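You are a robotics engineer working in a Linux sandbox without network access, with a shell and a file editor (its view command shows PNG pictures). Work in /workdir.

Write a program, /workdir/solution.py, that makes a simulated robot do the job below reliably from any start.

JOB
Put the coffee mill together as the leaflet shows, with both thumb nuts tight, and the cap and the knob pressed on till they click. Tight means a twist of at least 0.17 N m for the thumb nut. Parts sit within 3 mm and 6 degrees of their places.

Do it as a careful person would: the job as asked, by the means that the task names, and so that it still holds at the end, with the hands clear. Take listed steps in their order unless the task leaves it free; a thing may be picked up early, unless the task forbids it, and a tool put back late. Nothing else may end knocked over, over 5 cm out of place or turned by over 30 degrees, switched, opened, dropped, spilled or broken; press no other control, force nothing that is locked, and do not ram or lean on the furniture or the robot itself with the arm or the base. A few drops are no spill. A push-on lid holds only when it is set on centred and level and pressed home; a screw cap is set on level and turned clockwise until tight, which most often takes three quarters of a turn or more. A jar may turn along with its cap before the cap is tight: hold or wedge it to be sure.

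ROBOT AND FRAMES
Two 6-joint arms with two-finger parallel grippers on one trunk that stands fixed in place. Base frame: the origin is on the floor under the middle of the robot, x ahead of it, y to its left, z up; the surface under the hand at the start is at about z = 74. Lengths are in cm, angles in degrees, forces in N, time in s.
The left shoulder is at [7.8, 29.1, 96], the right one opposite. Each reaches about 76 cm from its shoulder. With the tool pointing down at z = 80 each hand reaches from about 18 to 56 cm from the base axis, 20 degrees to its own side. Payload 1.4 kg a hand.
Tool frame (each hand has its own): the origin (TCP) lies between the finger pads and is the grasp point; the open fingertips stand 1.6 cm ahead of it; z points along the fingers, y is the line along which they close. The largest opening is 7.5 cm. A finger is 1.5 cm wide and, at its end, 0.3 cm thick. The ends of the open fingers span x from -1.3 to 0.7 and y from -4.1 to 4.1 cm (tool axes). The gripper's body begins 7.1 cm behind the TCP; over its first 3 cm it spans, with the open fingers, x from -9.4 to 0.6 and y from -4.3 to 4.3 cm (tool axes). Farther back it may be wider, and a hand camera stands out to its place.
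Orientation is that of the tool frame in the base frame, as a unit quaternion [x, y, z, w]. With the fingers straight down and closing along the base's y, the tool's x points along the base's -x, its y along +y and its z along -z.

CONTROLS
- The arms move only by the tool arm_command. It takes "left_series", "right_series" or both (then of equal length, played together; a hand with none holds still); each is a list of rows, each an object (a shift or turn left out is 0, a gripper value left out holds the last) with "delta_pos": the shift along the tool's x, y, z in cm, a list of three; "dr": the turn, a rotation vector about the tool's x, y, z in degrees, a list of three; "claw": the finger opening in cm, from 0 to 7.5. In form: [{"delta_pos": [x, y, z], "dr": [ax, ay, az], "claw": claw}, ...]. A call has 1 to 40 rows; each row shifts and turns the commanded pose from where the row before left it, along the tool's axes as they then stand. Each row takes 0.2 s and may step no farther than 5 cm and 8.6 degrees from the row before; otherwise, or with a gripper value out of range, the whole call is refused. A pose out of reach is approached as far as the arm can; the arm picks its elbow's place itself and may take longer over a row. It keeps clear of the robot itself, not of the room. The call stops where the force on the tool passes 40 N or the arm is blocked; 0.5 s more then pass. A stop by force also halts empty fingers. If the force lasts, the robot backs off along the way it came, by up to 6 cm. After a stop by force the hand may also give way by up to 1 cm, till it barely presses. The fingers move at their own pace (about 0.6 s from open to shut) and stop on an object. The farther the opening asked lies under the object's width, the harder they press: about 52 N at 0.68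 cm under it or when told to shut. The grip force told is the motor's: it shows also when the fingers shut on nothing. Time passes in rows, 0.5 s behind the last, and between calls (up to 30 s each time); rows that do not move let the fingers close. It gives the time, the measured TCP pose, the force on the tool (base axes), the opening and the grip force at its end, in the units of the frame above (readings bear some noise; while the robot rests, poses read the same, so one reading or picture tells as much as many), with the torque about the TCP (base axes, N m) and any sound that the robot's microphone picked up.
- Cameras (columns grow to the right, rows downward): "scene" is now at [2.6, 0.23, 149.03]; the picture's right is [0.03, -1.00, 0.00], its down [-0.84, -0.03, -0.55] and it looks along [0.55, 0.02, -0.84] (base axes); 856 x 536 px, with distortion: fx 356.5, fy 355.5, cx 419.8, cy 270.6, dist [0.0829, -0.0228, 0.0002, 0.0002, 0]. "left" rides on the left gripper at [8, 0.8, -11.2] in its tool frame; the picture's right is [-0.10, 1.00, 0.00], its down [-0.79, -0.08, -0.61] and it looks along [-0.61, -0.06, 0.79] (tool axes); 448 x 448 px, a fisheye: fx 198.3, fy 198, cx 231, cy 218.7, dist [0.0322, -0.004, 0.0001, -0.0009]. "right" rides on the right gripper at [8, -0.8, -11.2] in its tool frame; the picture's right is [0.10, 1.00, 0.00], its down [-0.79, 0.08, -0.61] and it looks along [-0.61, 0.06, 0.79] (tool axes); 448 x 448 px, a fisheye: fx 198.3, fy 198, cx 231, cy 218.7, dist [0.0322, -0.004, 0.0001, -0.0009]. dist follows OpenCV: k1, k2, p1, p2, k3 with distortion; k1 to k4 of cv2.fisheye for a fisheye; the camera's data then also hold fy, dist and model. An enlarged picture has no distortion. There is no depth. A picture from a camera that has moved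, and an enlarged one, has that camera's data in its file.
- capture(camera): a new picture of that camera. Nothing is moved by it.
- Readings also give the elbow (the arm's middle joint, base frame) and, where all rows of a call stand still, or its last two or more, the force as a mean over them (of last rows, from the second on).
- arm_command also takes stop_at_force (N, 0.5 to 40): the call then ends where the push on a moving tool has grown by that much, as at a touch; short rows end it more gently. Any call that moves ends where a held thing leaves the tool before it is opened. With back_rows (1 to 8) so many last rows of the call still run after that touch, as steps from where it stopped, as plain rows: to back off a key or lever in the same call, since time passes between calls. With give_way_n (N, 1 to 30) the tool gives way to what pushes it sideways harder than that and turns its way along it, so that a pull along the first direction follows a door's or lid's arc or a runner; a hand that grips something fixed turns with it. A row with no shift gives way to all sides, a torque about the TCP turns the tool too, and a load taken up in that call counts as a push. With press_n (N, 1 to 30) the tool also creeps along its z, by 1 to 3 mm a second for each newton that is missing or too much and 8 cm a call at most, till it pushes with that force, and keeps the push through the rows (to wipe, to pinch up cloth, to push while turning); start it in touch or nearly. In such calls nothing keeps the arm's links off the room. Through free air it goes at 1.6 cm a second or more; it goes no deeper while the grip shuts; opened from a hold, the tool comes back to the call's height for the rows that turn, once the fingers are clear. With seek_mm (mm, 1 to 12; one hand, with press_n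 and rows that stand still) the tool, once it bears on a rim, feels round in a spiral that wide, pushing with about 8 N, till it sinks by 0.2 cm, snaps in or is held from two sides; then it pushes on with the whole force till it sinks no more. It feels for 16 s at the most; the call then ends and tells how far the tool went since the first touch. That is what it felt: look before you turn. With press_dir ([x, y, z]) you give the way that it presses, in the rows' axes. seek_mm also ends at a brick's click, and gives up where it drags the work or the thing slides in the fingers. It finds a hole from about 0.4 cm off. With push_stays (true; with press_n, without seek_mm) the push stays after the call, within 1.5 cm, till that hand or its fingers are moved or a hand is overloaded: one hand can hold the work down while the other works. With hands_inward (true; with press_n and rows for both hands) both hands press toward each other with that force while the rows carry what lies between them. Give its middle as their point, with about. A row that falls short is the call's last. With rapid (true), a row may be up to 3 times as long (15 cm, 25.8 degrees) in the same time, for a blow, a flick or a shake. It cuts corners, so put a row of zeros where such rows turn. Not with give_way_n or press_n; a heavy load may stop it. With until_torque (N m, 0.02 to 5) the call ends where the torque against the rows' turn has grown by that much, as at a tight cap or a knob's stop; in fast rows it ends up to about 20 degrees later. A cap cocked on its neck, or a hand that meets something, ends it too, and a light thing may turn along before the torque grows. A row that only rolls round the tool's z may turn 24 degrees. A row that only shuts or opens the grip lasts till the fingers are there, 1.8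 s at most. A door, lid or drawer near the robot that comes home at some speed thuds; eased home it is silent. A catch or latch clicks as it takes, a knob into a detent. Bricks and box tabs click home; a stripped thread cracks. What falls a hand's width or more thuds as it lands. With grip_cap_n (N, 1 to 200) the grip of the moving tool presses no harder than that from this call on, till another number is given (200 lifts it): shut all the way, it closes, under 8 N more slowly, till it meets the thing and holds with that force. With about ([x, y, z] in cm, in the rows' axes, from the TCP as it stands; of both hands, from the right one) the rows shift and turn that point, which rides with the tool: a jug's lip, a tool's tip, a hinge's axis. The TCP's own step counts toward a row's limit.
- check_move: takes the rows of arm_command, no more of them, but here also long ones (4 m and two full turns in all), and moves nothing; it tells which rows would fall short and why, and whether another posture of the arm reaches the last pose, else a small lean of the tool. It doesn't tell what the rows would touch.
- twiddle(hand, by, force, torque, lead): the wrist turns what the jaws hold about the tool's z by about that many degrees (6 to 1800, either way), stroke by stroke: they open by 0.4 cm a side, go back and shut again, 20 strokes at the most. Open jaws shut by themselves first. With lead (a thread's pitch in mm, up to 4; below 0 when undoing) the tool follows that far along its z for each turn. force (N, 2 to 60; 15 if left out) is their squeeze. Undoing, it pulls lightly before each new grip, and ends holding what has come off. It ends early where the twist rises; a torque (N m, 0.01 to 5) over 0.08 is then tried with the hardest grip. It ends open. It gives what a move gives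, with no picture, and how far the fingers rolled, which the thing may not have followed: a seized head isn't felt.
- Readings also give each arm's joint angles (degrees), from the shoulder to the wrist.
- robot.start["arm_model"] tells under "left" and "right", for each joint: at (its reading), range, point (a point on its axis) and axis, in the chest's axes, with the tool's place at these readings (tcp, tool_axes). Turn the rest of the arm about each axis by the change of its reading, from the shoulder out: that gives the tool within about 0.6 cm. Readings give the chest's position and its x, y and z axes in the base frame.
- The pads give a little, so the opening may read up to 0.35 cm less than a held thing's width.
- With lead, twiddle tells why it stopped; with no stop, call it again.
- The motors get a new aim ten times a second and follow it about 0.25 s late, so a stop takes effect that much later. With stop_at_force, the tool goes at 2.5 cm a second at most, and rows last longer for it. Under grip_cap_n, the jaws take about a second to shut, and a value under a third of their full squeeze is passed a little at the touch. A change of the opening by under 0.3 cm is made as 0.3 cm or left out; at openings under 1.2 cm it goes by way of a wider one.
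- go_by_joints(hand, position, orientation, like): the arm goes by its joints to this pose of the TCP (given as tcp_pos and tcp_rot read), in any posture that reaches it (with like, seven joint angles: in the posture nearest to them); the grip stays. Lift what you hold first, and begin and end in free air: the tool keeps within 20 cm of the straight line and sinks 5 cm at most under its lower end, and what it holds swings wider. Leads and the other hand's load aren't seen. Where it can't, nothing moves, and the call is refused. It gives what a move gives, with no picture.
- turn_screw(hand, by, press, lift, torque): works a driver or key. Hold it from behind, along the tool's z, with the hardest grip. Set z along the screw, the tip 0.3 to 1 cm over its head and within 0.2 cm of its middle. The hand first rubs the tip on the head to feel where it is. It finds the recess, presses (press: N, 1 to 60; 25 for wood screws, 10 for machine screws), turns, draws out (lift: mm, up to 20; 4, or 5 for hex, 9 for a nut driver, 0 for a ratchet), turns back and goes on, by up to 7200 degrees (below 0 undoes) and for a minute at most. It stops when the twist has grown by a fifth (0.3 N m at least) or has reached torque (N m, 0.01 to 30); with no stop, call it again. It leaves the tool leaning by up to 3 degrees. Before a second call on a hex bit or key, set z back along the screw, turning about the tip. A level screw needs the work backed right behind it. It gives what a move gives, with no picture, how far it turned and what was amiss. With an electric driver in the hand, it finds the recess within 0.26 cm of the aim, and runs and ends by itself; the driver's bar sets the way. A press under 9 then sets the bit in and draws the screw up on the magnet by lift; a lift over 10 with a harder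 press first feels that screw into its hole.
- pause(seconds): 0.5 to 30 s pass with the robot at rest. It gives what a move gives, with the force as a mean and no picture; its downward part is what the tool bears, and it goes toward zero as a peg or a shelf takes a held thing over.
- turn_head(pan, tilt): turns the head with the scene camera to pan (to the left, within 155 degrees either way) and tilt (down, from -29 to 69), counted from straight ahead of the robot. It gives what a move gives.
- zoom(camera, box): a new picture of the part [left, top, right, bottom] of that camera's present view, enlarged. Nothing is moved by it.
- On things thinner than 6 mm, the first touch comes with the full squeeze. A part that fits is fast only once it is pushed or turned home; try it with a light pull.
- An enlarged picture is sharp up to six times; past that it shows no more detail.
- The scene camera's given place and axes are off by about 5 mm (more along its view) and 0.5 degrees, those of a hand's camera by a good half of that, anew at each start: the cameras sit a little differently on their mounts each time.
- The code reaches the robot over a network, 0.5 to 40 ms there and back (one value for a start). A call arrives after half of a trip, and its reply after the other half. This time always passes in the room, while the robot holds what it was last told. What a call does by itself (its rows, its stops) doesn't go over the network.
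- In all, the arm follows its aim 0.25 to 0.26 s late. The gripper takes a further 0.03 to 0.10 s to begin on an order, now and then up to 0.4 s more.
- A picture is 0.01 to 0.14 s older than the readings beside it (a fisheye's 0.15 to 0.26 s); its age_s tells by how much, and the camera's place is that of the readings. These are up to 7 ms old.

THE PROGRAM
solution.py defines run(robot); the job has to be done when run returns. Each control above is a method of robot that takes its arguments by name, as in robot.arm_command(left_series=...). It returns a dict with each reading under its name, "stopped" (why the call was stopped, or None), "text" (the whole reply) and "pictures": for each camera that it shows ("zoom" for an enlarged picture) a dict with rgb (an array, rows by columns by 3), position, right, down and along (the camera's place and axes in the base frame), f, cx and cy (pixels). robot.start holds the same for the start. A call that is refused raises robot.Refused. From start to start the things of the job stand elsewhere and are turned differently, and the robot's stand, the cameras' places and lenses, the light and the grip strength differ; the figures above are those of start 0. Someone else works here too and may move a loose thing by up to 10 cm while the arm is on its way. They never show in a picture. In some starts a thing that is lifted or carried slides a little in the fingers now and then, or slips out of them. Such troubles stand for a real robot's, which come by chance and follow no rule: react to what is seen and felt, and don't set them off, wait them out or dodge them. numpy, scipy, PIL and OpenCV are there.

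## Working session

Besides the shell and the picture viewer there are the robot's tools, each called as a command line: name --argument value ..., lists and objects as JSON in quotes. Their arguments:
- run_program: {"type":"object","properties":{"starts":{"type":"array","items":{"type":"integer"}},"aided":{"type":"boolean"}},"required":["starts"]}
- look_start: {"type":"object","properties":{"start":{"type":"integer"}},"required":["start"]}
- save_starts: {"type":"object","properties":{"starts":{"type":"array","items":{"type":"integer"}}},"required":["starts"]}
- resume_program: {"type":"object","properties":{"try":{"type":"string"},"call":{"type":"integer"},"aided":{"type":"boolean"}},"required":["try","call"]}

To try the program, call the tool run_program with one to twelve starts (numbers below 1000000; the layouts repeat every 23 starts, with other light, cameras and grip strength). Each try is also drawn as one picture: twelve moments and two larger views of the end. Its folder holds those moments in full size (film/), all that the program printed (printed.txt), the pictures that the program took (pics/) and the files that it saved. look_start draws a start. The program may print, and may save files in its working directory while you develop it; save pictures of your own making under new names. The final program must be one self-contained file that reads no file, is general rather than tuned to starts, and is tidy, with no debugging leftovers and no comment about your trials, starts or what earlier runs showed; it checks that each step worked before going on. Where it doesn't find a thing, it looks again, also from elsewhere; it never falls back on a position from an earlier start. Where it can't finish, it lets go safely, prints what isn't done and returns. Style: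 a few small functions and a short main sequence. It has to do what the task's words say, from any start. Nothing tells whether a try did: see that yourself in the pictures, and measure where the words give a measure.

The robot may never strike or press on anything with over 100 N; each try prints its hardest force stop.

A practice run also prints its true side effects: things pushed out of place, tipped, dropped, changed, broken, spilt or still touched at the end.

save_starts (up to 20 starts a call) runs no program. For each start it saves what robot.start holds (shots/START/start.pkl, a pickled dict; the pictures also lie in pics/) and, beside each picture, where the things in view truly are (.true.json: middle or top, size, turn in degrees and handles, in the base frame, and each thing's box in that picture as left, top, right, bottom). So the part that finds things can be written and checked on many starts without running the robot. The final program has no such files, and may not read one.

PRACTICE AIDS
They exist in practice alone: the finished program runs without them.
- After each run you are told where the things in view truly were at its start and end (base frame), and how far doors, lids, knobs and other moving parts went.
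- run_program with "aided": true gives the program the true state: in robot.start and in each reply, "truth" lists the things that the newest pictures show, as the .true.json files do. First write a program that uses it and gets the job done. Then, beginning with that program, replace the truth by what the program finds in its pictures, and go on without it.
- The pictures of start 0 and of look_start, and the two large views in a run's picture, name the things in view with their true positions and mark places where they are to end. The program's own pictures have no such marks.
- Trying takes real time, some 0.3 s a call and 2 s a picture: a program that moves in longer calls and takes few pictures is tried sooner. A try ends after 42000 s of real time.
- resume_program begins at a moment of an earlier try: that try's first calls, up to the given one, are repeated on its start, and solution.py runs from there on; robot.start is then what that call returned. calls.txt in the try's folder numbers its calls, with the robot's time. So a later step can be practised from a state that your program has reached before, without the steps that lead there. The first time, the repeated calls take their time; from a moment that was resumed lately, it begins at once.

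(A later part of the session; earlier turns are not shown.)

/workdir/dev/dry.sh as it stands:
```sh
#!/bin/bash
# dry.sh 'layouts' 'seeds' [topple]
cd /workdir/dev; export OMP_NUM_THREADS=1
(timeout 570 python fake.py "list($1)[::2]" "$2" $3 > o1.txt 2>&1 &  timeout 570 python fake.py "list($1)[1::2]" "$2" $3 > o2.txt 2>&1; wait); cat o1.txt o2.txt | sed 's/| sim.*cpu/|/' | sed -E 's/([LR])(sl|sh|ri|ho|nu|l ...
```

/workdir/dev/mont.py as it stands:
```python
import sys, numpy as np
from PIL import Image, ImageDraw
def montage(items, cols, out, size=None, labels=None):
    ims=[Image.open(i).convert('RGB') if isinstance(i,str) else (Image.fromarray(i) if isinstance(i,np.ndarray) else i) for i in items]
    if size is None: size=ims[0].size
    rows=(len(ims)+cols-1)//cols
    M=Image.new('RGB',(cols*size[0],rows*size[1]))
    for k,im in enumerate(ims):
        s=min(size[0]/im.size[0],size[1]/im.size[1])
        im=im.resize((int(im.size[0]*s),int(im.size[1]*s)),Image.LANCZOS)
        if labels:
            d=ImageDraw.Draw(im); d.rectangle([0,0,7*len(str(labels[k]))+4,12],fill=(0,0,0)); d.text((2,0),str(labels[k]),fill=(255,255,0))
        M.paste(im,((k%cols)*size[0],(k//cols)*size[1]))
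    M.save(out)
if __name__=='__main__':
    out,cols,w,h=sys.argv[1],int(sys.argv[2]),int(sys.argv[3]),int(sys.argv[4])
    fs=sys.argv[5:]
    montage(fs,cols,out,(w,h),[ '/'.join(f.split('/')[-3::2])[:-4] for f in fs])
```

```bash
cd /workdir; (cd dev; nohup ./dry.sh 'range(13)' '[0]' > dry0.txt 2>&1 &) ; grep -E "STEP|site|TRUE|PRINT|FEEL|found at|screwed|pick |put down" runs/031_start9/log.txt | awk '/STEP 12/{exit} {print}' | cut -c1-200; awk '/STEP 4/{p=1} /STEP 5/{exit} p' runs/031_start9/log.txt | cut -c1-130 | head -60
```

```text
[0 0s] STEP 0 looking the case over
[35 78s] STEP 1 setting the case within reach
[35 78s] site [48.00 -4.00 74.00] -140
[36 106s] pick left drawer [41.93  4.30 74.00] lean 46 w 6.29 q [-17.00  47.00  93.00  39.00  47.00  90.00]
[46 133s] put down [ 38.00 -33.00  74.00] -150
[57 176s] pick right hopper [66.14 -3.77 74.00] lean 50 w 1.9 q [24.00 66.00 60.00  6.00  4.00  4.00]
[66 198s] put down [ 35.00 -51.00  74.00] 120
[74 224s] pick right ring [45.02 -7.61 74.00] lean 20 w 4.03 q [31.00 43.00 93.00 27.00 10.00 29.00]
[82 246s] put down [ 29.00 -24.00  74.00] 90
[90 270s] pick right crank [36.60 -6.91 74.00] lean 20 w 1.78 q [ 40.00  39.00 105.00  34.00  19.00  82.00]
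[99 293s] put down [32.00 -6.00 74.00] -120
[116 342s] STEP 2 the shaft
[116 342s] pick right shaft [ 35.85 -16.24  75.00] lean 35 w 0.89 q [ 16.00   4.00 134.00  17.00 -24.00 -39.00]
[138 389s]   TRUE case [-0.46 -0.14  0.01  0.60] shaft[0.0, -0.0, 5.4]y-3t0
[138 389s] STEP 3 the ring burr
[138 389s] pick right ring [ 29.00 -24.00  74.00] lean 35 w 4.03 q [ -1.00  16.00 143.00  24.00 -35.00 -92.00]
[162 453s]   TRUE case [-0.49 -0.11  0.01  0.57] shaft[0.0, -0.0, 5.4]y-3t0 ring[0.0, -0.0, 7.9]y-96t0
[162 453s] STEP 4 the hopper
[162 453s] pick right hopper [ 35.00 -51.00  74.00] lean 41 w 1.9 q [-24.00  25.00 128.00   9.00  37.00  60.00]
[183 510s]   FEEL at [-0.35  0.14  1.43]
[196 563s]   found at [-0.21  0.36  1.17]
[197 566s]   FEEL at [-0.56  0.44  1.11]
[214 636s] PRINT Trouble: the hopper does not go on
[239 717s]   TRUE case [-0.46 -0.10  0.01  0.63] shaft[-0.1, -0.0, 5.4]y-2t1 ring[-0.1, -0.1, 7.9]y-96t0 hopper[-0.1, -0.0, 9.7]y-135t0
[239 717s] STEP 5 the first nut
[240 724s] pick left nut [66.55 15.36 74.00] lean 41 w 2.35 q [-16.00  66.00  60.00  14.00 -10.00 -12.00]
[260 768s]   FEEL at [-0.08  0.36  0.94]
[265 789s]   found at [ 0.24 -0.24  0.61]
[269 794s]   TRUE case [-0.61  0.02  0.02  0.39] shaft[-0.1, 0.1, 5.4]y-2t1 ring[0.0, 0.0, 7.9]y-96t0 hopper[-0.1, 0.1, 9.7]y-135t0 nut[-5.0, -5.0, 10.7]y65t0
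[269 794s] STEP 6 tightening it
[387 1042s]   screwed 110 10.092
[390 1045s]   TRUE case [-0.40  0.20  0.01 -0.26] shaft[0.0, -0.0, 5.4]y-1t0 ring[0.1, 0.1, 7.9]y-95t0 hopper[-0.1, 0.1, 9.7]y-135t0 nut[-4.9, -5.1, 10.1]y33t0
[390 1045s] STEP 7 the second nut
[390 1045s] pick left nut [51.69 18.19 74.00] lean 41 w 2.35 q [-23.00  43.00 105.00   5.00 -31.00 -44.00]
[414 1098s]   TRUE case [-0.53  0.04 -0.05  0.60] shaft[-0.0, -0.0, 5.4]y-2t0 ring[-0.0, -0.0, 7.9]y-95t0 hopper[-0.1, 0.1, 9.7]y-135t0 nut[-5.0, -5.0, 10.1]y32t0 nut[5.0, 5.0, 10.7]y-3t0
[414 1098s] STEP 8 tightening it
[515 1340s]   screwed 130 10.109
[518 1342s]   TRUE case [-0.50 -0.04 -0.05  0.56] shaft[-0.1, -0.1, 5.4]y-2t0 ring[-0.0, -0.0, 7.9]y-96t0 hopper[-0.1, 0.1, 9.7]y-135t0 nut[-5.0, -5.0, 10.1]y32t0 nut[5.0, 5.0, 10.1]y-29t0
[518 1342s] STEP 9 the lid
[520 1355s] pick left lid [58.24  7.00 74.00] lean 35 w 2.4 q [-23.00  56.00  75.00  14.00   4.00   6.00]
[544 1410s]   TRUE case [-0.61 -0.02 -0.06  0.67] shaft[-0.0, -0.0, 5.4]y-1t0 ring[-0.0, -0.0, 7.9]y-96t0 hopper[-0.1, 0.1, 9.7]y-135t0 lid[-0.0, -0.0, 13.9]y-155t0 nut[-5.0, -5.0, 10.1]y32t0 nut[5.0,
[544 1410s] STEP 10 the spacer
[545 1420s] pick right spacer [ 26.20 -31.35  74.00] lean 28 w 1.8 q [-16.00  13.00 151.00  18.00 -28.00 -92.00]
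[568 1474s]   TRUE case [-0.52 -0.02 -0.05  0.67] shaft[-0.0, -0.0, 5.4]y-1t0 ring[-0.0, -0.0, 7.9]y-96t0 hopper[-0.1, 0.1, 9.7]y-135t0 lid[-0.0, -0.0, 13.9]y-155t0 spacer[-0.1, 0.1, 15.6]y-22t0 nut[-
[568 1474s] STEP 11 the crank
[568 1474s] pick right crank [32.33 -6.14 74.00] lean 28 w 1.78 q [ 40.00  26.00 132.00  -4.00 -10.00 -18.00]
[589 1516s]   TRUE case [-0.53  0.03 -0.03  0.86] shaft[-0.0, -0.0, 5.4]y0t0 ring[-0.0, -0.0, 7.9]y-96t0 hopper[-0.1, 0.1, 9.7]y-135t0 lid[-0.1, 0.1, 13.9]y-155t0 spacer[-0.1, 0.1, 15.6]y-23t0 crank[-
[162 453s] STEP 4 the hopper
[162 453s] pick right hopper [ 35.00 -51.00  74.00] lean 41 w 1.9 q [-24.00  25.00 128.00   9.00  37.00  60.00]
[164 462s]   watch r hopper 0.81 [ 0.38 -0.27  0.16 -0.47  0.28 -0.92] [-0.2, 0.7, 0.0, -1.5, 0.2, 0.2, -0.4, 0.2, 0.3, -0.2, -0.6
[165 466s]     ease settle [-0.04  0.01  0.10 -0.06  0.04 -0.06]
[166 466s]   watch r hopper 0.84 [ 0.05  0.12  0.03 -0.07  0.14  0.05] [-0.3, 0.8, 0.1, -1.4, 0.2, 0.2, -0.4, 0.3, 0.2, -0.1, -0.8
[167 470s]     ease reach_down [-0.14 -0.06  0.02 -0.11  0.08 -0.14]
[168 471s]     grip (0,) 1.73
[170 473s]   see_load r hopper 0.87 [-0.16 -0.01 -0.02 -0.56  0.07 -1.92] 
[173 484s]   watch r case 0.83 [-0.05  0.13  0.02  0.19 -0.02  0.12] [-0.4, 0.9, 0.1, -1.4, 0.1, 0.2, -0.4, 0.3, 0.2, -0.1, -0.8, 
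[174 487s]     ease settle [-0.45 -0.31 -0.85 -1.40  1.84 -0.17]
[175 490s]     ease settle [-0.04 -0.05 -0.13  0.23 -0.09  0.05]
[176 490s]   see_load r hopper 0.87 [ 0.02  0.01 -0.01 -0.09 -0.15 -0.56] 
[177 490s]   watch r case 0.82 [ 0.06 -0.07 -0.00  0.14 -0.01 -0.06] [-0.4, 0.9, 0.1, -1.4, 0.2, 0.2, -0.4, 0.3, 0.2, -0.1, -0.8, 
[178 493s]     ease settle [ 0.01  0.02  0.08 -0.02  0.06 -0.17]
[179 496s]     ease slide_home [ 0.06  0.03 -0.09  0.09 -0.09  0.14]
[180 500s]     ease slide_home [ 0.05 -0.08 -0.08  0.10 -0.16 -0.15]
[181 503s]     ease slide_home [-0.03 -0.13 -0.19 -0.04  0.01 -0.02]
[182 506s]     ease slide_home [ 0.12  0.10  0.50  0.59 -0.60 -0.07]
[183 510s]     ease slide_home [ 0.26  0.02  1.56  1.19 -1.10 -0.20]
[183 510s]   FEEL at [-0.35  0.14  1.43]
[196 563s]   found at [-0.21  0.36  1.17]
[197 566s]     ease slide_home [ 0.24  0.07  1.25  0.99 -0.88 -0.39]
[197 566s]   FEEL at [-0.56  0.44  1.11]
[214 636s] PRINT Trouble: the hopper does not go on
[223 646s] SURVEY case(48.1,-4.6,-140) drawer(37.8,-33.2,-150) lid(58.2,7.0) nut(66.6,15.4) nut(51.7,18.2) knob(23.9,-16.9) crank(
[225 684s]   watch r case 0.82 [ 0.02  0.06  0.00 -0.11 -0.02 -0.46] [-0.4, 0.9, 0.1, -1.4, 0.2, 0.2, -0.4, 0.3, 0.2, -0.1, -0.8, 
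[226 687s]     ease settle [-0.02 -0.11 -0.12  0.08  0.10 -0.09]
[227 687s]   see_load r hopper 0.87 [ 0.12  0.21  0.02  3.66 -1.91 -4.69] 
[228 687s]   watch r case 0.85 [-0.04  0.05  0.01 -0.17 -0.11 -0.12] [-0.3, 0.9, 0.1, -1.4, 0.2, 0.2, -0.4, 0.2, 0.2, -0.1, -0.8, 
[229 691s]     ease settle [ 0.07  0.07 -0.01  0.21 -0.26  0.05]
[230 694s]     ease settle [-0.01  0.06  0.06 -0.08 -0.05  0.17]
[231 697s]     ease slide_home [ 0.09  0.05  0.01  0.08 -0.04  0.03]
[232 700s]     ease slide_home [ 0.06 -0.03  0.02  0.08 -0.17 -0.11]
[233 703s]     ease slide_home [ 0.03  0.09  0.08  0.07 -0.09  0.18]
[234 707s]     ease slide_home [ 0.03 -0.01  0.04  0.10 -0.07  0.09]
[235 710s]     ease slide_home [ 0.15 -0.08  0.23  0.17 -0.41  0.00]
[236 712s]     ease put_on [-0.06 -0.10  0.04 -0.01  0.19 -0.08]
[239 717s]   check_seated r hopper 0.83 [ 0.11 -0.01 -0.01 -0.06  0.11 -0.21] 
[239 717s]   TRUE case [-0.46 -0.10  0.01  0.63] shaft[-0.1, -0.0, 5.4]y-2t1 ring[-0.1, -0.1, 7.9]y-96t0 hopper[-0.1, -0.0, 9.7]y-
```

```bash
cd /workdir; grep -E "site|PRINT|FEEL|found at|screwed|pick |put down|SURVEY" runs/031_start3/log.txt | cut -c1-150; awk '/STEP 1 /{p=1} /^\[5[0-9] /{exit} p' runs/031_start3/log.txt | cut -c1-130 | head -30;  awk '/STEP 16 /{p=1} p' runs/031_start3/log.txt | cut -c1-130 | tail -32
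```

```text
[11 15s] SURVEY case(41.6,4.0,115) shaft(44.8,-13.7) lid(75.7,34.4) hopper(71.5,6.8,98) drawer(60.9,23.2,-136) nut(45.5,19.8) nut(58.3,4.4) knob(28.8,
[34 80s] site [44.00  2.00 74.00] -140
[48 135s] PRINT Trouble: the case is not where it should be
[57 145s] SURVEY case(44.7,2.6,-168) shaft(45.5,-12.9) lid(76.4,35.1) hopper(72.2,7.5,99) drawer(61.6,24.0,-136) nut(46.2,20.6) knob(29.5,-2.0) spacer
[57 145s] site [46.00  2.00 74.00] -140
[69 214s] pick right shaft [ 45.52 -12.94  75.00] lean 35 w 0.89 q [ 30.00  24.00 107.00  23.00  25.00  40.00]
[89 263s]   FEEL at [-0.86  0.09  0.98]
[90 267s]   found at [0.11 0.02 0.41]
[95 284s] pick left ring [53.35 17.66 74.00] lean 35 w 4.03 q [-19.00  43.00  98.00  10.00 -19.00 -28.00]
[124 353s] pick left hopper [72.23  7.54 74.00] lean 56 w 0.31 q [-19.00  76.00  43.00   7.00  10.00   8.00]
[149 412s]   FEEL at [0.12 0.19 1.65]
[150 416s]   found at [ 0.12 -0.22  1.15]
[155 426s] pick left nut [46.16 20.56 74.00] lean 20 w 2.35 q [-14.00  39.00 106.00  17.00  -5.00 -12.00]
[175 462s]   FEEL at [-0.09  0.13  0.91]
[176 467s]   found at [ 0.07 -0.25  0.42]
[291 706s]   screwed 110 10.103
[294 708s] pick left nut [58.96  5.15 74.00] lean 35 w 2.35 q [-21.00  67.00  54.00  32.00  21.00  35.00]
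[311 746s]   FEEL at [-0.06  0.35  0.91]
[315 763s]   found at [ 0.16 -0.22  0.38]
[425 1013s]   screwed 130 10.102
[446 1056s] SURVEY case(46.0,1.8,-140) lid(68.9,34.5) drawer(61.6,24.0,-136) knob(29.5,-2.0) spacer(37.0,-18.1) cap(51.8,25.3) crank(23.7,-14.6,8) lea
[446 1056s] pick left lid [68.92 34.52 74.00] lean 41 w 2.4 q [ 5.00 70.00 52.00 19.00  3.00  5.00]
[470 1131s] pick left spacer [ 36.98 -18.10  74.00] lean 35 w 1.8 q [-58.00  59.00  72.00  16.00  -8.00 -10.00]
[494 1188s] pick right crank [ 23.69 -14.58  74.00] lean 20 w 0.58 q [  30.00   27.00  123.00   32.00  -20.00 -101.00]
[517 1249s] pick left cap [51.80 25.35 74.00] lean 28 w 1.57 q [-10.00  47.00  92.00  26.00 -23.00 -51.00]
[557 1336s] pick right knob [29.49 -1.95 74.00] lean 20 w 2.9 q [ 48.00  29.00 118.00  16.00 -14.00 -43.00]
[592 1427s] pick left drawer [61.61 23.96 74.00] lean 35 w 6.29 q [ 2.00 55.00 77.00 25.00 25.00 43.00]
[617 1488s] PRINT Trouble: the drawer does not sit right
[626 1497s] SURVEY case(45.9,1.8,-140) leaflet(71.1,-14.6,-40) holder(44.9,-13.3,72) missing []
[34 80s] STEP 1 setting the case within reach
[34 80s] site [44.00  2.00 74.00] -140
[38 109s]   watch l case 0.87 [-0.19 -0.25  0.10 -0.30 -0.28 -1.12] [-0.3, 0.1, -0.0, -1.2, 0.4, -0.8, -0.7, 0.1, 0.2, 0.0, -0.1, 
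[39 113s]     ease settle [ 0.04 -0.01  0.14  0.04 -0.08 -0.03]
[40 113s]   watch l case 0.86 [-0.04  0.00  0.05 -0.18  0.13 -0.05] [-0.2, 0.2, -0.0, -1.3, 0.3, -1.1, -0.7, 0.1, 0.3, 0.0, -0.0, 
[41 117s]     ease reach_down [-0.04  0.02 -0.09  0.04  0.13 -0.05]
[42 123s]     grip (4.5,) 2.63
[48 135s]   watch l case 0.13 [-0.63  1.34 -0.24  0.96 -1.03 10.78] [-0.2, 0.2, -0.1, -1.2, 0.2, -1.1, -0.7, 0.1, 0.3, 0.0, -0.0, 
[48 135s] PRINT Trouble: the case is not where it should be
[592 1427s] STEP 16 the drawer
[592 1427s] pick left drawer [61.61 23.96 74.00] lean 35 w 6.29 q [ 2.00 55.00 77.00 25.00 25.00 43.00]
[595 1441s]   watch l drawer 0.82 [ 0.29  0.22  0.09  0.48 -0.15 -0.32] [0.2, 0.9, -0.3, -1.5, 0.5, -1.1, -0.9, -0.0, 0.2, -0.0, -
[596 1445s]     ease settle [ 0.06 -0.01 -0.01  0.10 -0.25  0.05]
[597 1445s]   watch l drawer 0.72 [-0.01  0.11 -0.03  0.14 -0.14  0.17] [0.2, 0.9, -0.3, -1.6, 0.5, -1.1, -0.9, -0.1, 0.2, -0.1, -
[598 1450s]     ease reach_down [-0.15  0.06  0.01  0.10 -0.09  0.08]
[599 1451s]     grip (0,) 6.33
[601 1453s]   see_load l drawer 0.67 [ 0.03 -0.07  0.00 -0.20 -0.52  0.27] 
[603 1457s]   watch l case 0.81 [ 0.04 -0.38 -0.00 -0.00 -0.42 -0.75] [0.2, 0.9, -0.3, -1.6, 0.5, -1.1, -0.9, -0.1, 0.2, -0.1, -0.
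[605 1462s]   watch l case 0.72 [ 0.02 -0.02 -0.01 -0.45 -0.21  0.27] [0.2, 0.9, -0.3, -1.5, 0.5, -1.1, -0.9, -0.0, 0.2, -0.1, -0.
[606 1465s]     ease settle [-0.30  0.12 -0.26  0.11  0.53  0.09]
[607 1467s]     ease settle [ 0.12 -0.05  0.06  0.08  0.14  0.02]
[608 1467s]   see_load l drawer 0.64 [ 0.00 -0.02 -0.00 -0.07 -0.03 -0.05] 
[609 1467s]   watch l case 0.65 [ 0.01  0.07 -0.10  0.56  0.50  0.42] [0.2, 0.9, -0.3, -1.5, 0.5, -1.1, -0.9, -0.0, 0.2, -0.1, -0.
[610 1470s]     ease settle [0.08 0.02 0.01 0.04 0.07 0.08]
[611 1474s]     ease slide_home [ 0.01  0.04  0.02 -0.16 -0.13 -0.13]
[612 1477s]     ease slide_home [-0.02 -0.02  0.10 -0.07 -0.04 -0.34]
[613 1480s]     ease slide_home [-0.04  0.02  0.05  0.09 -0.07 -0.13]
[614 1483s]     ease slide_home [-0.03  0.03  0.07 -0.08  0.02  0.03]
[617 1488s]   check_seated l drawer 0.84 [-0.15  0.21  0.45 -1.51 -1.18 -0.13] 
[617 1488s] PRINT Trouble: the drawer does not sit right
[626 1497s] SURVEY case(45.9,1.8,-140) leaflet(71.1,-14.6,-40) holder(44.9,-13.3,72) missing []
[626 1497s] STEP 17 shutting it
[628 1508s]   watch l case 0.71 [-0.05 -0.08  0.05  0.25  0.36 -0.15] [0.2, 0.9, -0.3, -1.6, 0.5, -1.1, -0.9, -0.0, 0.2, -0.1, -0.
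[630 1512s]   watch l case 0.71 [-0.01  0.05 -0.07  0.69  0.18  1.20] [0.2, 0.9, -0.2, -1.6, 0.5, -1.1, -0.9, -0.0, 0.2, -0.1, -0.
[631 1515s]     ease settle [-0.06 -0.01  0.02 -0.04  0.10  0.02]
[632 1520s]     ease shut_drawer [-0.65  0.55 -0.52  1.09  1.78  0.00]
[636 1528s]   watch l case 0.69 [-0.16 -0.07 -0.01  0.08  0.39 -0.86] [0.2, 0.9, -0.2, -1.6, 0.6, -1.2, -0.9, -0.0, 0.2, -0.1, -0.
[638 1531s]   watch l case 0.74 [ 0.07  0.12 -0.01  0.05 -0.17 -0.12] [0.3, 0.9, -0.2, -1.6, 0.5, -1.2, -0.9, -0.0, 0.2, -0.1, -0.
[639 1531s]   check_seated l drawer 0.82 [-0.35  0.16  0.46 -1.07 -0.79 -0.04] 
[639 1531s]   TRUE case [0.07 0.22 0.00 0.47] shaft[0.0, -0.0, 5.4]y90t1 ring[0.0, -0.0, 7.9]y101t0 hopper[-0.1, 0.1, 9.7]y-136t0 
```

```bash
cd /workdir; for f in runs/02[4-9]*/log.txt runs/03[01]*/log.txt; do echo $f; grep -A1 -E "grip \(4.5" $f | grep -v '^--' | cut -c1-90; done; cat dev/dry0.txt
```

```text
runs/024_start4/log.txt
[26 80s]     grip (4.5,) 2.19
[31 92s]   watch r case 0.81 [ 0.11 -0.17  0.09  0.81 -0.28 -2.47] off [-1.44  0.10 -0.58 
[37 113s]     grip (4.5,) 2.76
[42 120s]   watch r case 0.84 [-0.39  0.06  0.06 -0.03  0.12  0.31] off [-1.20  0.18 -0.65
[48 137s]     grip (4.5,) 2.76
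[53 144s]   watch r case 0.85 [-0.34  0.04  0.05 -0.24  0.26 -0.70] off [-1.23  0.23 -0.69
runs/025_start2/log.txt
runs/025_start4/log.txt
runs/025_start6/log.txt
runs/025_start7/log.txt
runs/026_start2/log.txt
[27 94s]     grip (4.5,) 2.67
[32 103s]   watch l case 0.89 [ 0.03  0.06  0.09  0.02 -0.12 -1.42] [0.6, 0.2, -0.1, 1.2, 
runs/027_start2/log.txt
runs/028_start2/log.txt
runs/028_start7/log.txt
runs/029_start7/log.txt
[42 129s]     grip (4.5,) 2.81
[47 139s]   watch l case 0.84 [-0.33 -0.10  0.02  0.05  0.26  0.68] [0.1, -0.2, 0.0, -1.0,
runs/030_start1/log.txt
[89 243s]     grip (4.5,) 3.39
[94 255s]   watch r case 0.84 [-0.21 -0.25  0.03  0.58  0.18 -2.33] [-0.2, 0.7, -0.3, 3.9,
runs/031_start3/log.txt
[42 123s]     grip (4.5,) 2.63
[48 135s]   watch l case 0.13 [-0.63  1.34 -0.24  0.96 -1.03 10.78] [-0.2, 0.2, -0.1, -1.2
[63 197s]     grip (4.5,) 2.7
[68 205s]   watch l case 0.88 [-0.26  0.02  0.05 -0.34  0.08 -0.99] [-0.1, 0.3, -0.1, -1.3
runs/031_start9/log.txt
[111 332s]     grip (4.5,) 2.79
[116 342s]   watch r case 0.83 [-0.21  0.05  0.03  0.34  0.17 -0.23] [-0.2, 0.7, -0.1, -1.
```

```bash
cd /workdir; python dev/mont.py tmp/m.png 4 380 380 runs/031_start3/v0040.jpg runs/031_start3/v0048.jpg runs/031_start3/v0617.jpg runs/031_start3/v0639.jpg; grep TRUE runs/031_start3/log.txt | tail -1 | grep -o "drawer.*" | cut -c1-60
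```

```text
drawer[0.1, -2.2, 1.2]y-0t0 nut[5.0, 5.0, 10.1]y-99t0 nut[-5
```

View /workdir/tmp/m.png

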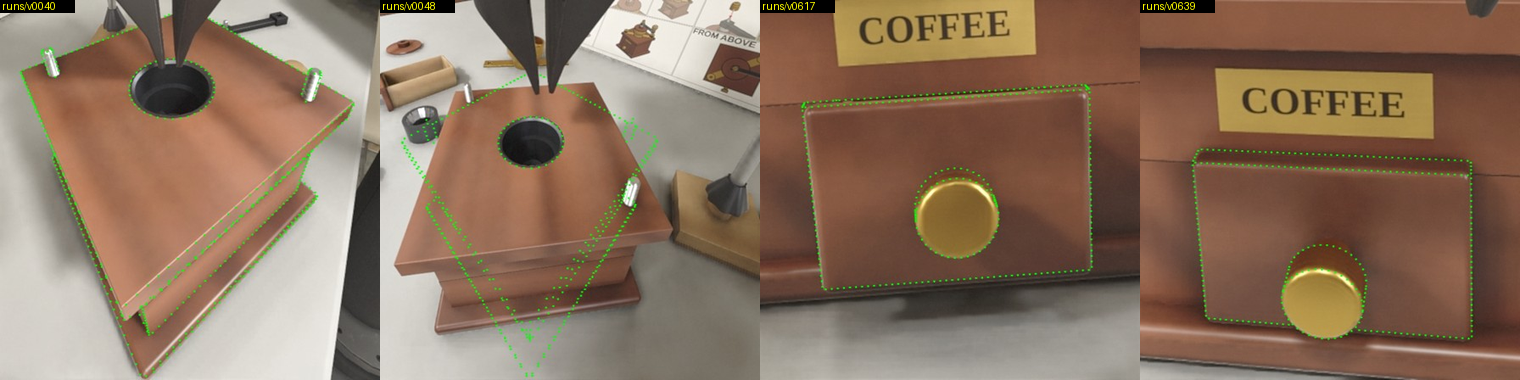

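```bash
cd /workdir; for f in runs/02[4-9]*/log.txt runs/03[01]*/log.txt; do grep -B2 -H -E "left the tool|thud" $f | cut -c6-150; done; cat dev/dry0.txt
```

```text
026_start2/log.txt-[271 686s]     grip (0,) 2.13
026_start2/log.txt-[272 688s]   >> stops so far: 1, the hardest at 40 N
026_start2/log.txt:[272 688s]   >> stopped in row 7 (left hand): the held thing left the tool; the commanded pose is now the measured one

026_start2/log.txt-[298 749s]     grip (0,) 2.16
026_start2/log.txt-[299 752s]   >> stops so far: 1, the hardest at 40 N
026_start2/log.txt:[299 752s]   >> stopped in row 11 (left hand): the held thing left the tool; the commanded pose is now the measured one

026_start2/log.txt-[322 802s]     grip (0,) 2.13
026_start2/log.txt-[323 805s]   >> stops so far: 1, the hardest at 40 N
026_start2/log.txt:[323 805s]   >> stopped in row 12 (left hand): the held thing left the tool; the commanded pose is now the measured one

026_start2/log.txt-[327 812s]     grip (0,) 2.19
026_start2/log.txt-[328 814s]   >> stops so far: 1, the hardest at 40 N
026_start2/log.txt:[328 814s]   >> stopped in row 9 (left hand): the held thing left the tool; the commanded pose is now the measured one

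026_start2/log.txt-[335 824s]     grip (0,) 2.13
026_start2/log.txt-[336 826s]   >> stops so far: 1, the hardest at 40 N
026_start2/log.txt:[336 826s]   >> stopped in row 7 (left hand): the held thing left the tool; the commanded pose is now the measured one

026_start2/log.txt-[344 836s]     grip (0,) 2.13
026_start2/log.txt-[345 838s]   >> stops so far: 1, the hardest at 40 N
026_start2/log.txt:[345 838s]   >> stopped in row 6 (left hand): the held thing left the tool; the commanded pose is now the measured one

026_start2/log.txt-[417 988s]     grip (0,) 2.1
026_start2/log.txt-[418 991s]   >> stops so far: 1, the hardest at 40 N
026_start2/log.txt:[418 991s]   >> stopped in row 9 (left hand): the held thing left the tool; the commanded pose is now the measured one
027_start2/log.txt-[554 1428s]     grip (0,) 1.56
027_start2/log.txt-[556 1430s]   see_load r spacer 0.86 [ 0.02  0.01  0.00  0.22 -0.13 -0.00] 
027_start2/log.txt:[557 1435s]   >> heard: thud
027_start2/log.txt:[557 1435s]   >> stopped in row 13 (right hand): the held thing left the tool; the commanded pose is now the measured one
029_start7/log.txt-[80 222s]     grip (0,) 3.85
029_start7/log.txt-[82 224s]   see_load r ring 0.85 [ 0.04  0.11 -0.01  0.09  0.22 -0.01] 
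029_start7/log.txt:[83 226s]   >> stopped in row 7 (right hand): the held thing left the tool; the commanded pose is now the measured one
```

```bash
cd /workdir; sleep 200; cat dev/dry0.txt; cat src/d_fit.py
```

```text
0 0 [40.  2.] 20 Rdr> Lsl Rsh Rri Lho Lnu Lnu Lli Rsp Rcr Rca Rkn Rdr | 79 []
2 0 [50. -0.] -130 Lsl Rsh Rri Lho Lnu Lnu Lli Rsp Rcr* Rca Rkn Rdr> Ldr | 84 []
4 0 [50. -4.] -130 Lho> Rsl Rsh Rri Lho Lnu Lnu> Rnu Lli Rsp Rcr Rca Rkn Ldr | 91 []
6 0 [40. -8.] 10 Rnu> Rsl Rsh Rri Lho Rnu Rnu Rli Rsp Rcr Rca Rkn Ldr> Rdr | 75 []
8 0 [50. -4.] -130 Rsl Rsh Rri Lho Lnu Rnu Lli Rsp Rcr* Rca Rkn Ldr | 60 []
10 0 [ 36. -16.] -20 Rcr> Rsl Rsh Lri Lho Lnu Lnu Lli Rsp Rcr Lca Rkn Ldr> Rdr | 80 []
12 0 [40. 14.] 0 Ldr> Lnu> Lsl Lsh Rri Lho Lnu Lnu Lli Lsp Rcr> Lcr Lca Rkn Rdr | 88 []
1 0 [50.  4.] -140 Rri> Lsp> Rnu> Lsl Rsh Rri Lho Lnu Rnu Lli Lsp Rcr Lca Rkn Ldr | 102 []
3 0 [50.  4.] -140 Rnu> Lsl Rsh Lri Lho* Lnu Rnu DRAW Lli Lsp Rcr* Lca Rkn Ldr | 88 []
5 0 [ 36. -16.] -10 Rdr*> Rnu> Rsl Rsh Rri Rho Rnu Rnu Rli Rsp Rcr Rca Rkn Rdr | 70 []
7 0 [36.  8.] 30 Rdr> Lsl Rsh Rri Lho Rnu Lnu Lli Lsp Rcr Rca Lkn Rdr | 72 []
9 0 [50. -4.] -130 Rri> Rho> Lli> Ldr> Rsl Rsh Rri Rho Lnu Rnu Lli Rsp Rcr Rca> Rca Rkn> Rkn Ldr | 96 []
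11 0 [ 38. -14.] -20 Rcr> Rsl Rsh Rri Rho Lnu Lnu Lli Rsp Rcr Lca Rkn Ldr> Rdr | 89 []
# ---------------------------------------------------------------- fitting a model to the edges in pictures


def camera_pose(data):
    return np.r_[np.c_[data["right"], data["down"], data["along"], data["position"]], [[0, 0, 0, 1]]]


class Picture:
    """A picture without distortion, and the pose of its camera."""

    def __init__(self, data, pose=None):
        self.rgb, self.f, self.centre = data["rgb"], data["f"], np.array([data["cx"], data["cy"]])
        self.pose = camera_pose(data) if pose is None else pose
        self.size = np.array(self.rgb.shape[1::-1])
        self.smooth = cv2.GaussianBlur(self.rgb.astype(np.float32), (0, 0), 0.8)
        self.grain = max(0.4, np.median(norm(self.smooth[::5, 2::5] - self.smooth[::5, :-2:5], axis=2)) / 2)

    def pixels(self, points):
        local = (points - self.pose[:3, 3]) @ self.pose[:3, :3]
        return self.centre + self.f * local[..., :2] / np.maximum(local[..., 2:], 0.1)

    def on_level(self, pixels, z):
        rays = (np.asarray(pixels) - self.centre) / self.f @ self.pose[:3, :2].T + self.pose[:3, 2]
        return place(self.pose) + rays * (z - self.pose[2, 3]) / rays[..., 2:]

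    def scale(self, point):
        return self.f / max(carry(inv(self.pose), point)[2], 1.0)

    def trace(self, model, pose, others, step):
        """A model's edge pixels, their normals, and how the pixels move with a change of the pose."""
        points, directions = outline(posed(model, pose), place(self.pose), step / self.scale(place(pose)), others)
        pixels = self.pixels(points)
        inside = ((pixels > 2) & (pixels < self.size - 3)).all(1)
        points, directions, pixels = points[inside], directions[inside], pixels[inside]
        normals = (self.pixels(points + 1e-3 * directions) - pixels) @ [[0, 1], [-1, 0]]
        moves = [axis + 0 * points for axis in np.eye(3)] + [np.cross(np.radians(axis), points - place(pose)) for axis in np.eye(3)]
        flow = np.stack([self.pixels(points + 1e-3 * move) - pixels for move in moves], -1) * 1e3
        return pixels, normals / (norm(normals, axis=1)[:, None] + 1e-12), flow

    def edges_across(self, pixels, normals, reach):
        """Offsets and strengths (0 to 1) of the picture's edges along each normal."""
        offsets = np.arange(-reach - 4.0, reach + 5)
        spots = (pixels[:, None, None] + normals[:, None, None] * offsets[:, None]
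                 + (normals @ [[0, 1], [-1, 0]])[:, None, None] * np.linspace(-3, 3, 5)[:, None, None])
        strips = cv2.remap(self.smooth, spots.reshape(len(pixels), -1, 2).astype(np.float32), None, cv2.INTER_CUBIC,
                           borderMode=cv2.BORDER_REPLICATE).reshape(len(pixels), 5, -1, 3)
        across = norm(np.gradient(strips.mean(1), axis=1), axis=2)
        along = norm(strips[:, 3:].mean(1) - strips[:, :2].mean(1), axis=2)[:, 4:-4] / 4.5
        before, here, after = across[:, 3:-5], across[:, 4:-4], across[:, 5:-3]
        clear = (here - 2 * along - 0.5 * np.minimum(across[:, 1:-7], across[:, 7:-1]) - 0.3 * self.grain).clip(0)
        strength = ((here > before) & (here >= after)) * clear / (clear + 1.5 * self.grain)
        return offsets[4:-4] + 0.5 * (after - before) / (2 * here - before - after).clip(1e-3), strength

    def edge_maps(self, low, high, cell):
        """For eight directions, how edgy each cell of a part of the picture is."""
        fine = max(1.0, cell / 3)
        size = np.maximum(((high - low) / fine).astype(int), 8)
        part = cv2.warpAffine(cv2.GaussianBlur(self.smooth, (0, 0), 0.7 * fine), np.c_[np.eye(2), -low] / fine,
                              tuple(size), borderMode=cv2.BORDER_REPLICATE)
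        down, right = np.gradient(part, axis=(0, 1))
        angles = np.arange(8, dtype=np.float32) * np.pi / 8
        steep = np.array([norm(right * np.cos(a) + down * np.sin(a), axis=2) for a in angles])
        clear = (steep - 2 * np.roll(steep, 4, 0) - ndimage.grey_opening(steep, (1, 7, 7)) - 0.5 * self.grain).clip(0)
        return clear / (clear + 1.0 + self.grain), fine


def search(model, pose, picture, spread, others=()):
    """The rough pose, within about twice the spread, at which most of a model's edges show in the picture."""
    size = np.ptp(picture.pixels(corners(posed(model, pose))), axis=0).clip(20, 500).mean()
    pixels, normals, flow = picture.trace(model, pose, others, max(2.0, size / 25))
    if len(pixels) < 10:
        return pose
    margin = (2.5 * norm(flow * spread, axis=2).max(0) + 0.1 * size).clip(0, 250)
    low, cell = (pixels.min(0) - margin).clip(0), max(1.0, size / 70)
    maps, fine = picture.edge_maps(low, np.minimum(pixels.max(0) + margin, picture.size), cell)
    layers = np.round(np.arctan2(normals[:, 1], normals[:, 0]) * 8 / np.pi).astype(int) % 8
    stir = np.einsum("nki,nkj->ij", flow * spread, flow * spread) / len(pixels)
    random, best = np.random.default_rng(0), np.zeros((1, 6))
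    for wander, slack in (1e3, 4), (4, 2), (2, 1), (1, 0.5):
        width = 2 * int(slack * cell / fine * 0.6) + 1
        wide = ndimage.uniform_filter(ndimage.maximum_filter(maps, (1, width, width)), (1, width, width))
        wide -= 0.7 * ndimage.uniform_filter(wide, (1, 4 * width + 9, 4 * width + 9))
        steps = random.multivariate_normal(np.zeros(6), inv(np.eye(6) + 4 * stir / (wander * cell)**2), 4000)
        tries = np.r_[best, np.resize(best, steps.shape) + steps * (1 if wander > 4 else 0.7)]
        spots = ((pixels - low)[:, :, None] + flow * spread @ tries.T) / fine + 0.5
        rows, columns = spots[:, 1].clip(0, wide.shape[1] - 1).astype(int), spots[:, 0].clip(0, wide.shape[2] - 1).astype(int)
        scores = wide[layers[:, None], rows, columns].mean(0) - 0.002 * (tries**2).sum(1)
        best = tries[np.argsort(-scores)[:int(20 * slack)]]
    return nudged(pose, best[0] * spread)


@dataclass
class Fit:
    pose: np.ndarray
    share: float  # of the model's edge points that were found in the picture
    count: int = 0
    doubt: np.ndarray = None  # the pose's covariance


def refine(model, pose, pictures, spread, others=(), expected=None, reach=6):
    """Draws a model's edges onto the pictures'."""
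    expected, share = pose if expected is None else expected, 0.0
    stiffness = np.diag(np.maximum(spread, 1e-4)**-2.0)
    for blurs in np.geomspace(reach / 2, 0.7, 18).reshape(3, 6):
        traces = [(picture, *picture.trace(model, pose, others, 4)) for picture in pictures]
        found = [(*picture.edges_across(pixels, normals, reach), np.einsum("nk,nkj->nj", normals, flow))
                 for picture, pixels, normals, flow in traces if len(pixels) > 5]
        if not found:
            return Fit(pose, 0.0)
        offsets, strength, slopes = (np.vstack(column) for column in zip(*found))
        change, pull = np.zeros(6), gap(pose, expected)
        for blur in np.repeat(blurs, 3):
            miss = offsets - (slopes @ change)[:, None]
            weights = strength * np.exp(-0.5 * (miss / blur)**2)
            weights /= weights.sum(1, keepdims=True) + 0.25
            normal = 0.3 * slopes.T * weights.sum(1) @ slopes + stiffness
            change = np.linalg.solve(normal, 0.3 * slopes.T @ (weights * offsets).sum(1) + stiffness @ pull)
        pose, share = nudged(pose, change), (2 * strength * np.exp(-0.5 * miss**2)).max(1).clip(0, 1).mean()
    return Fit(pose, float(share), len(offsets), inv(normal) * len(offsets) / 40)


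def locate(model, pose, picture, spread, others=()):
    spread = np.asarray(spread, float)
    return refine(model, search(model, pose, picture, spread, others), [picture], spread, others, pose)
```

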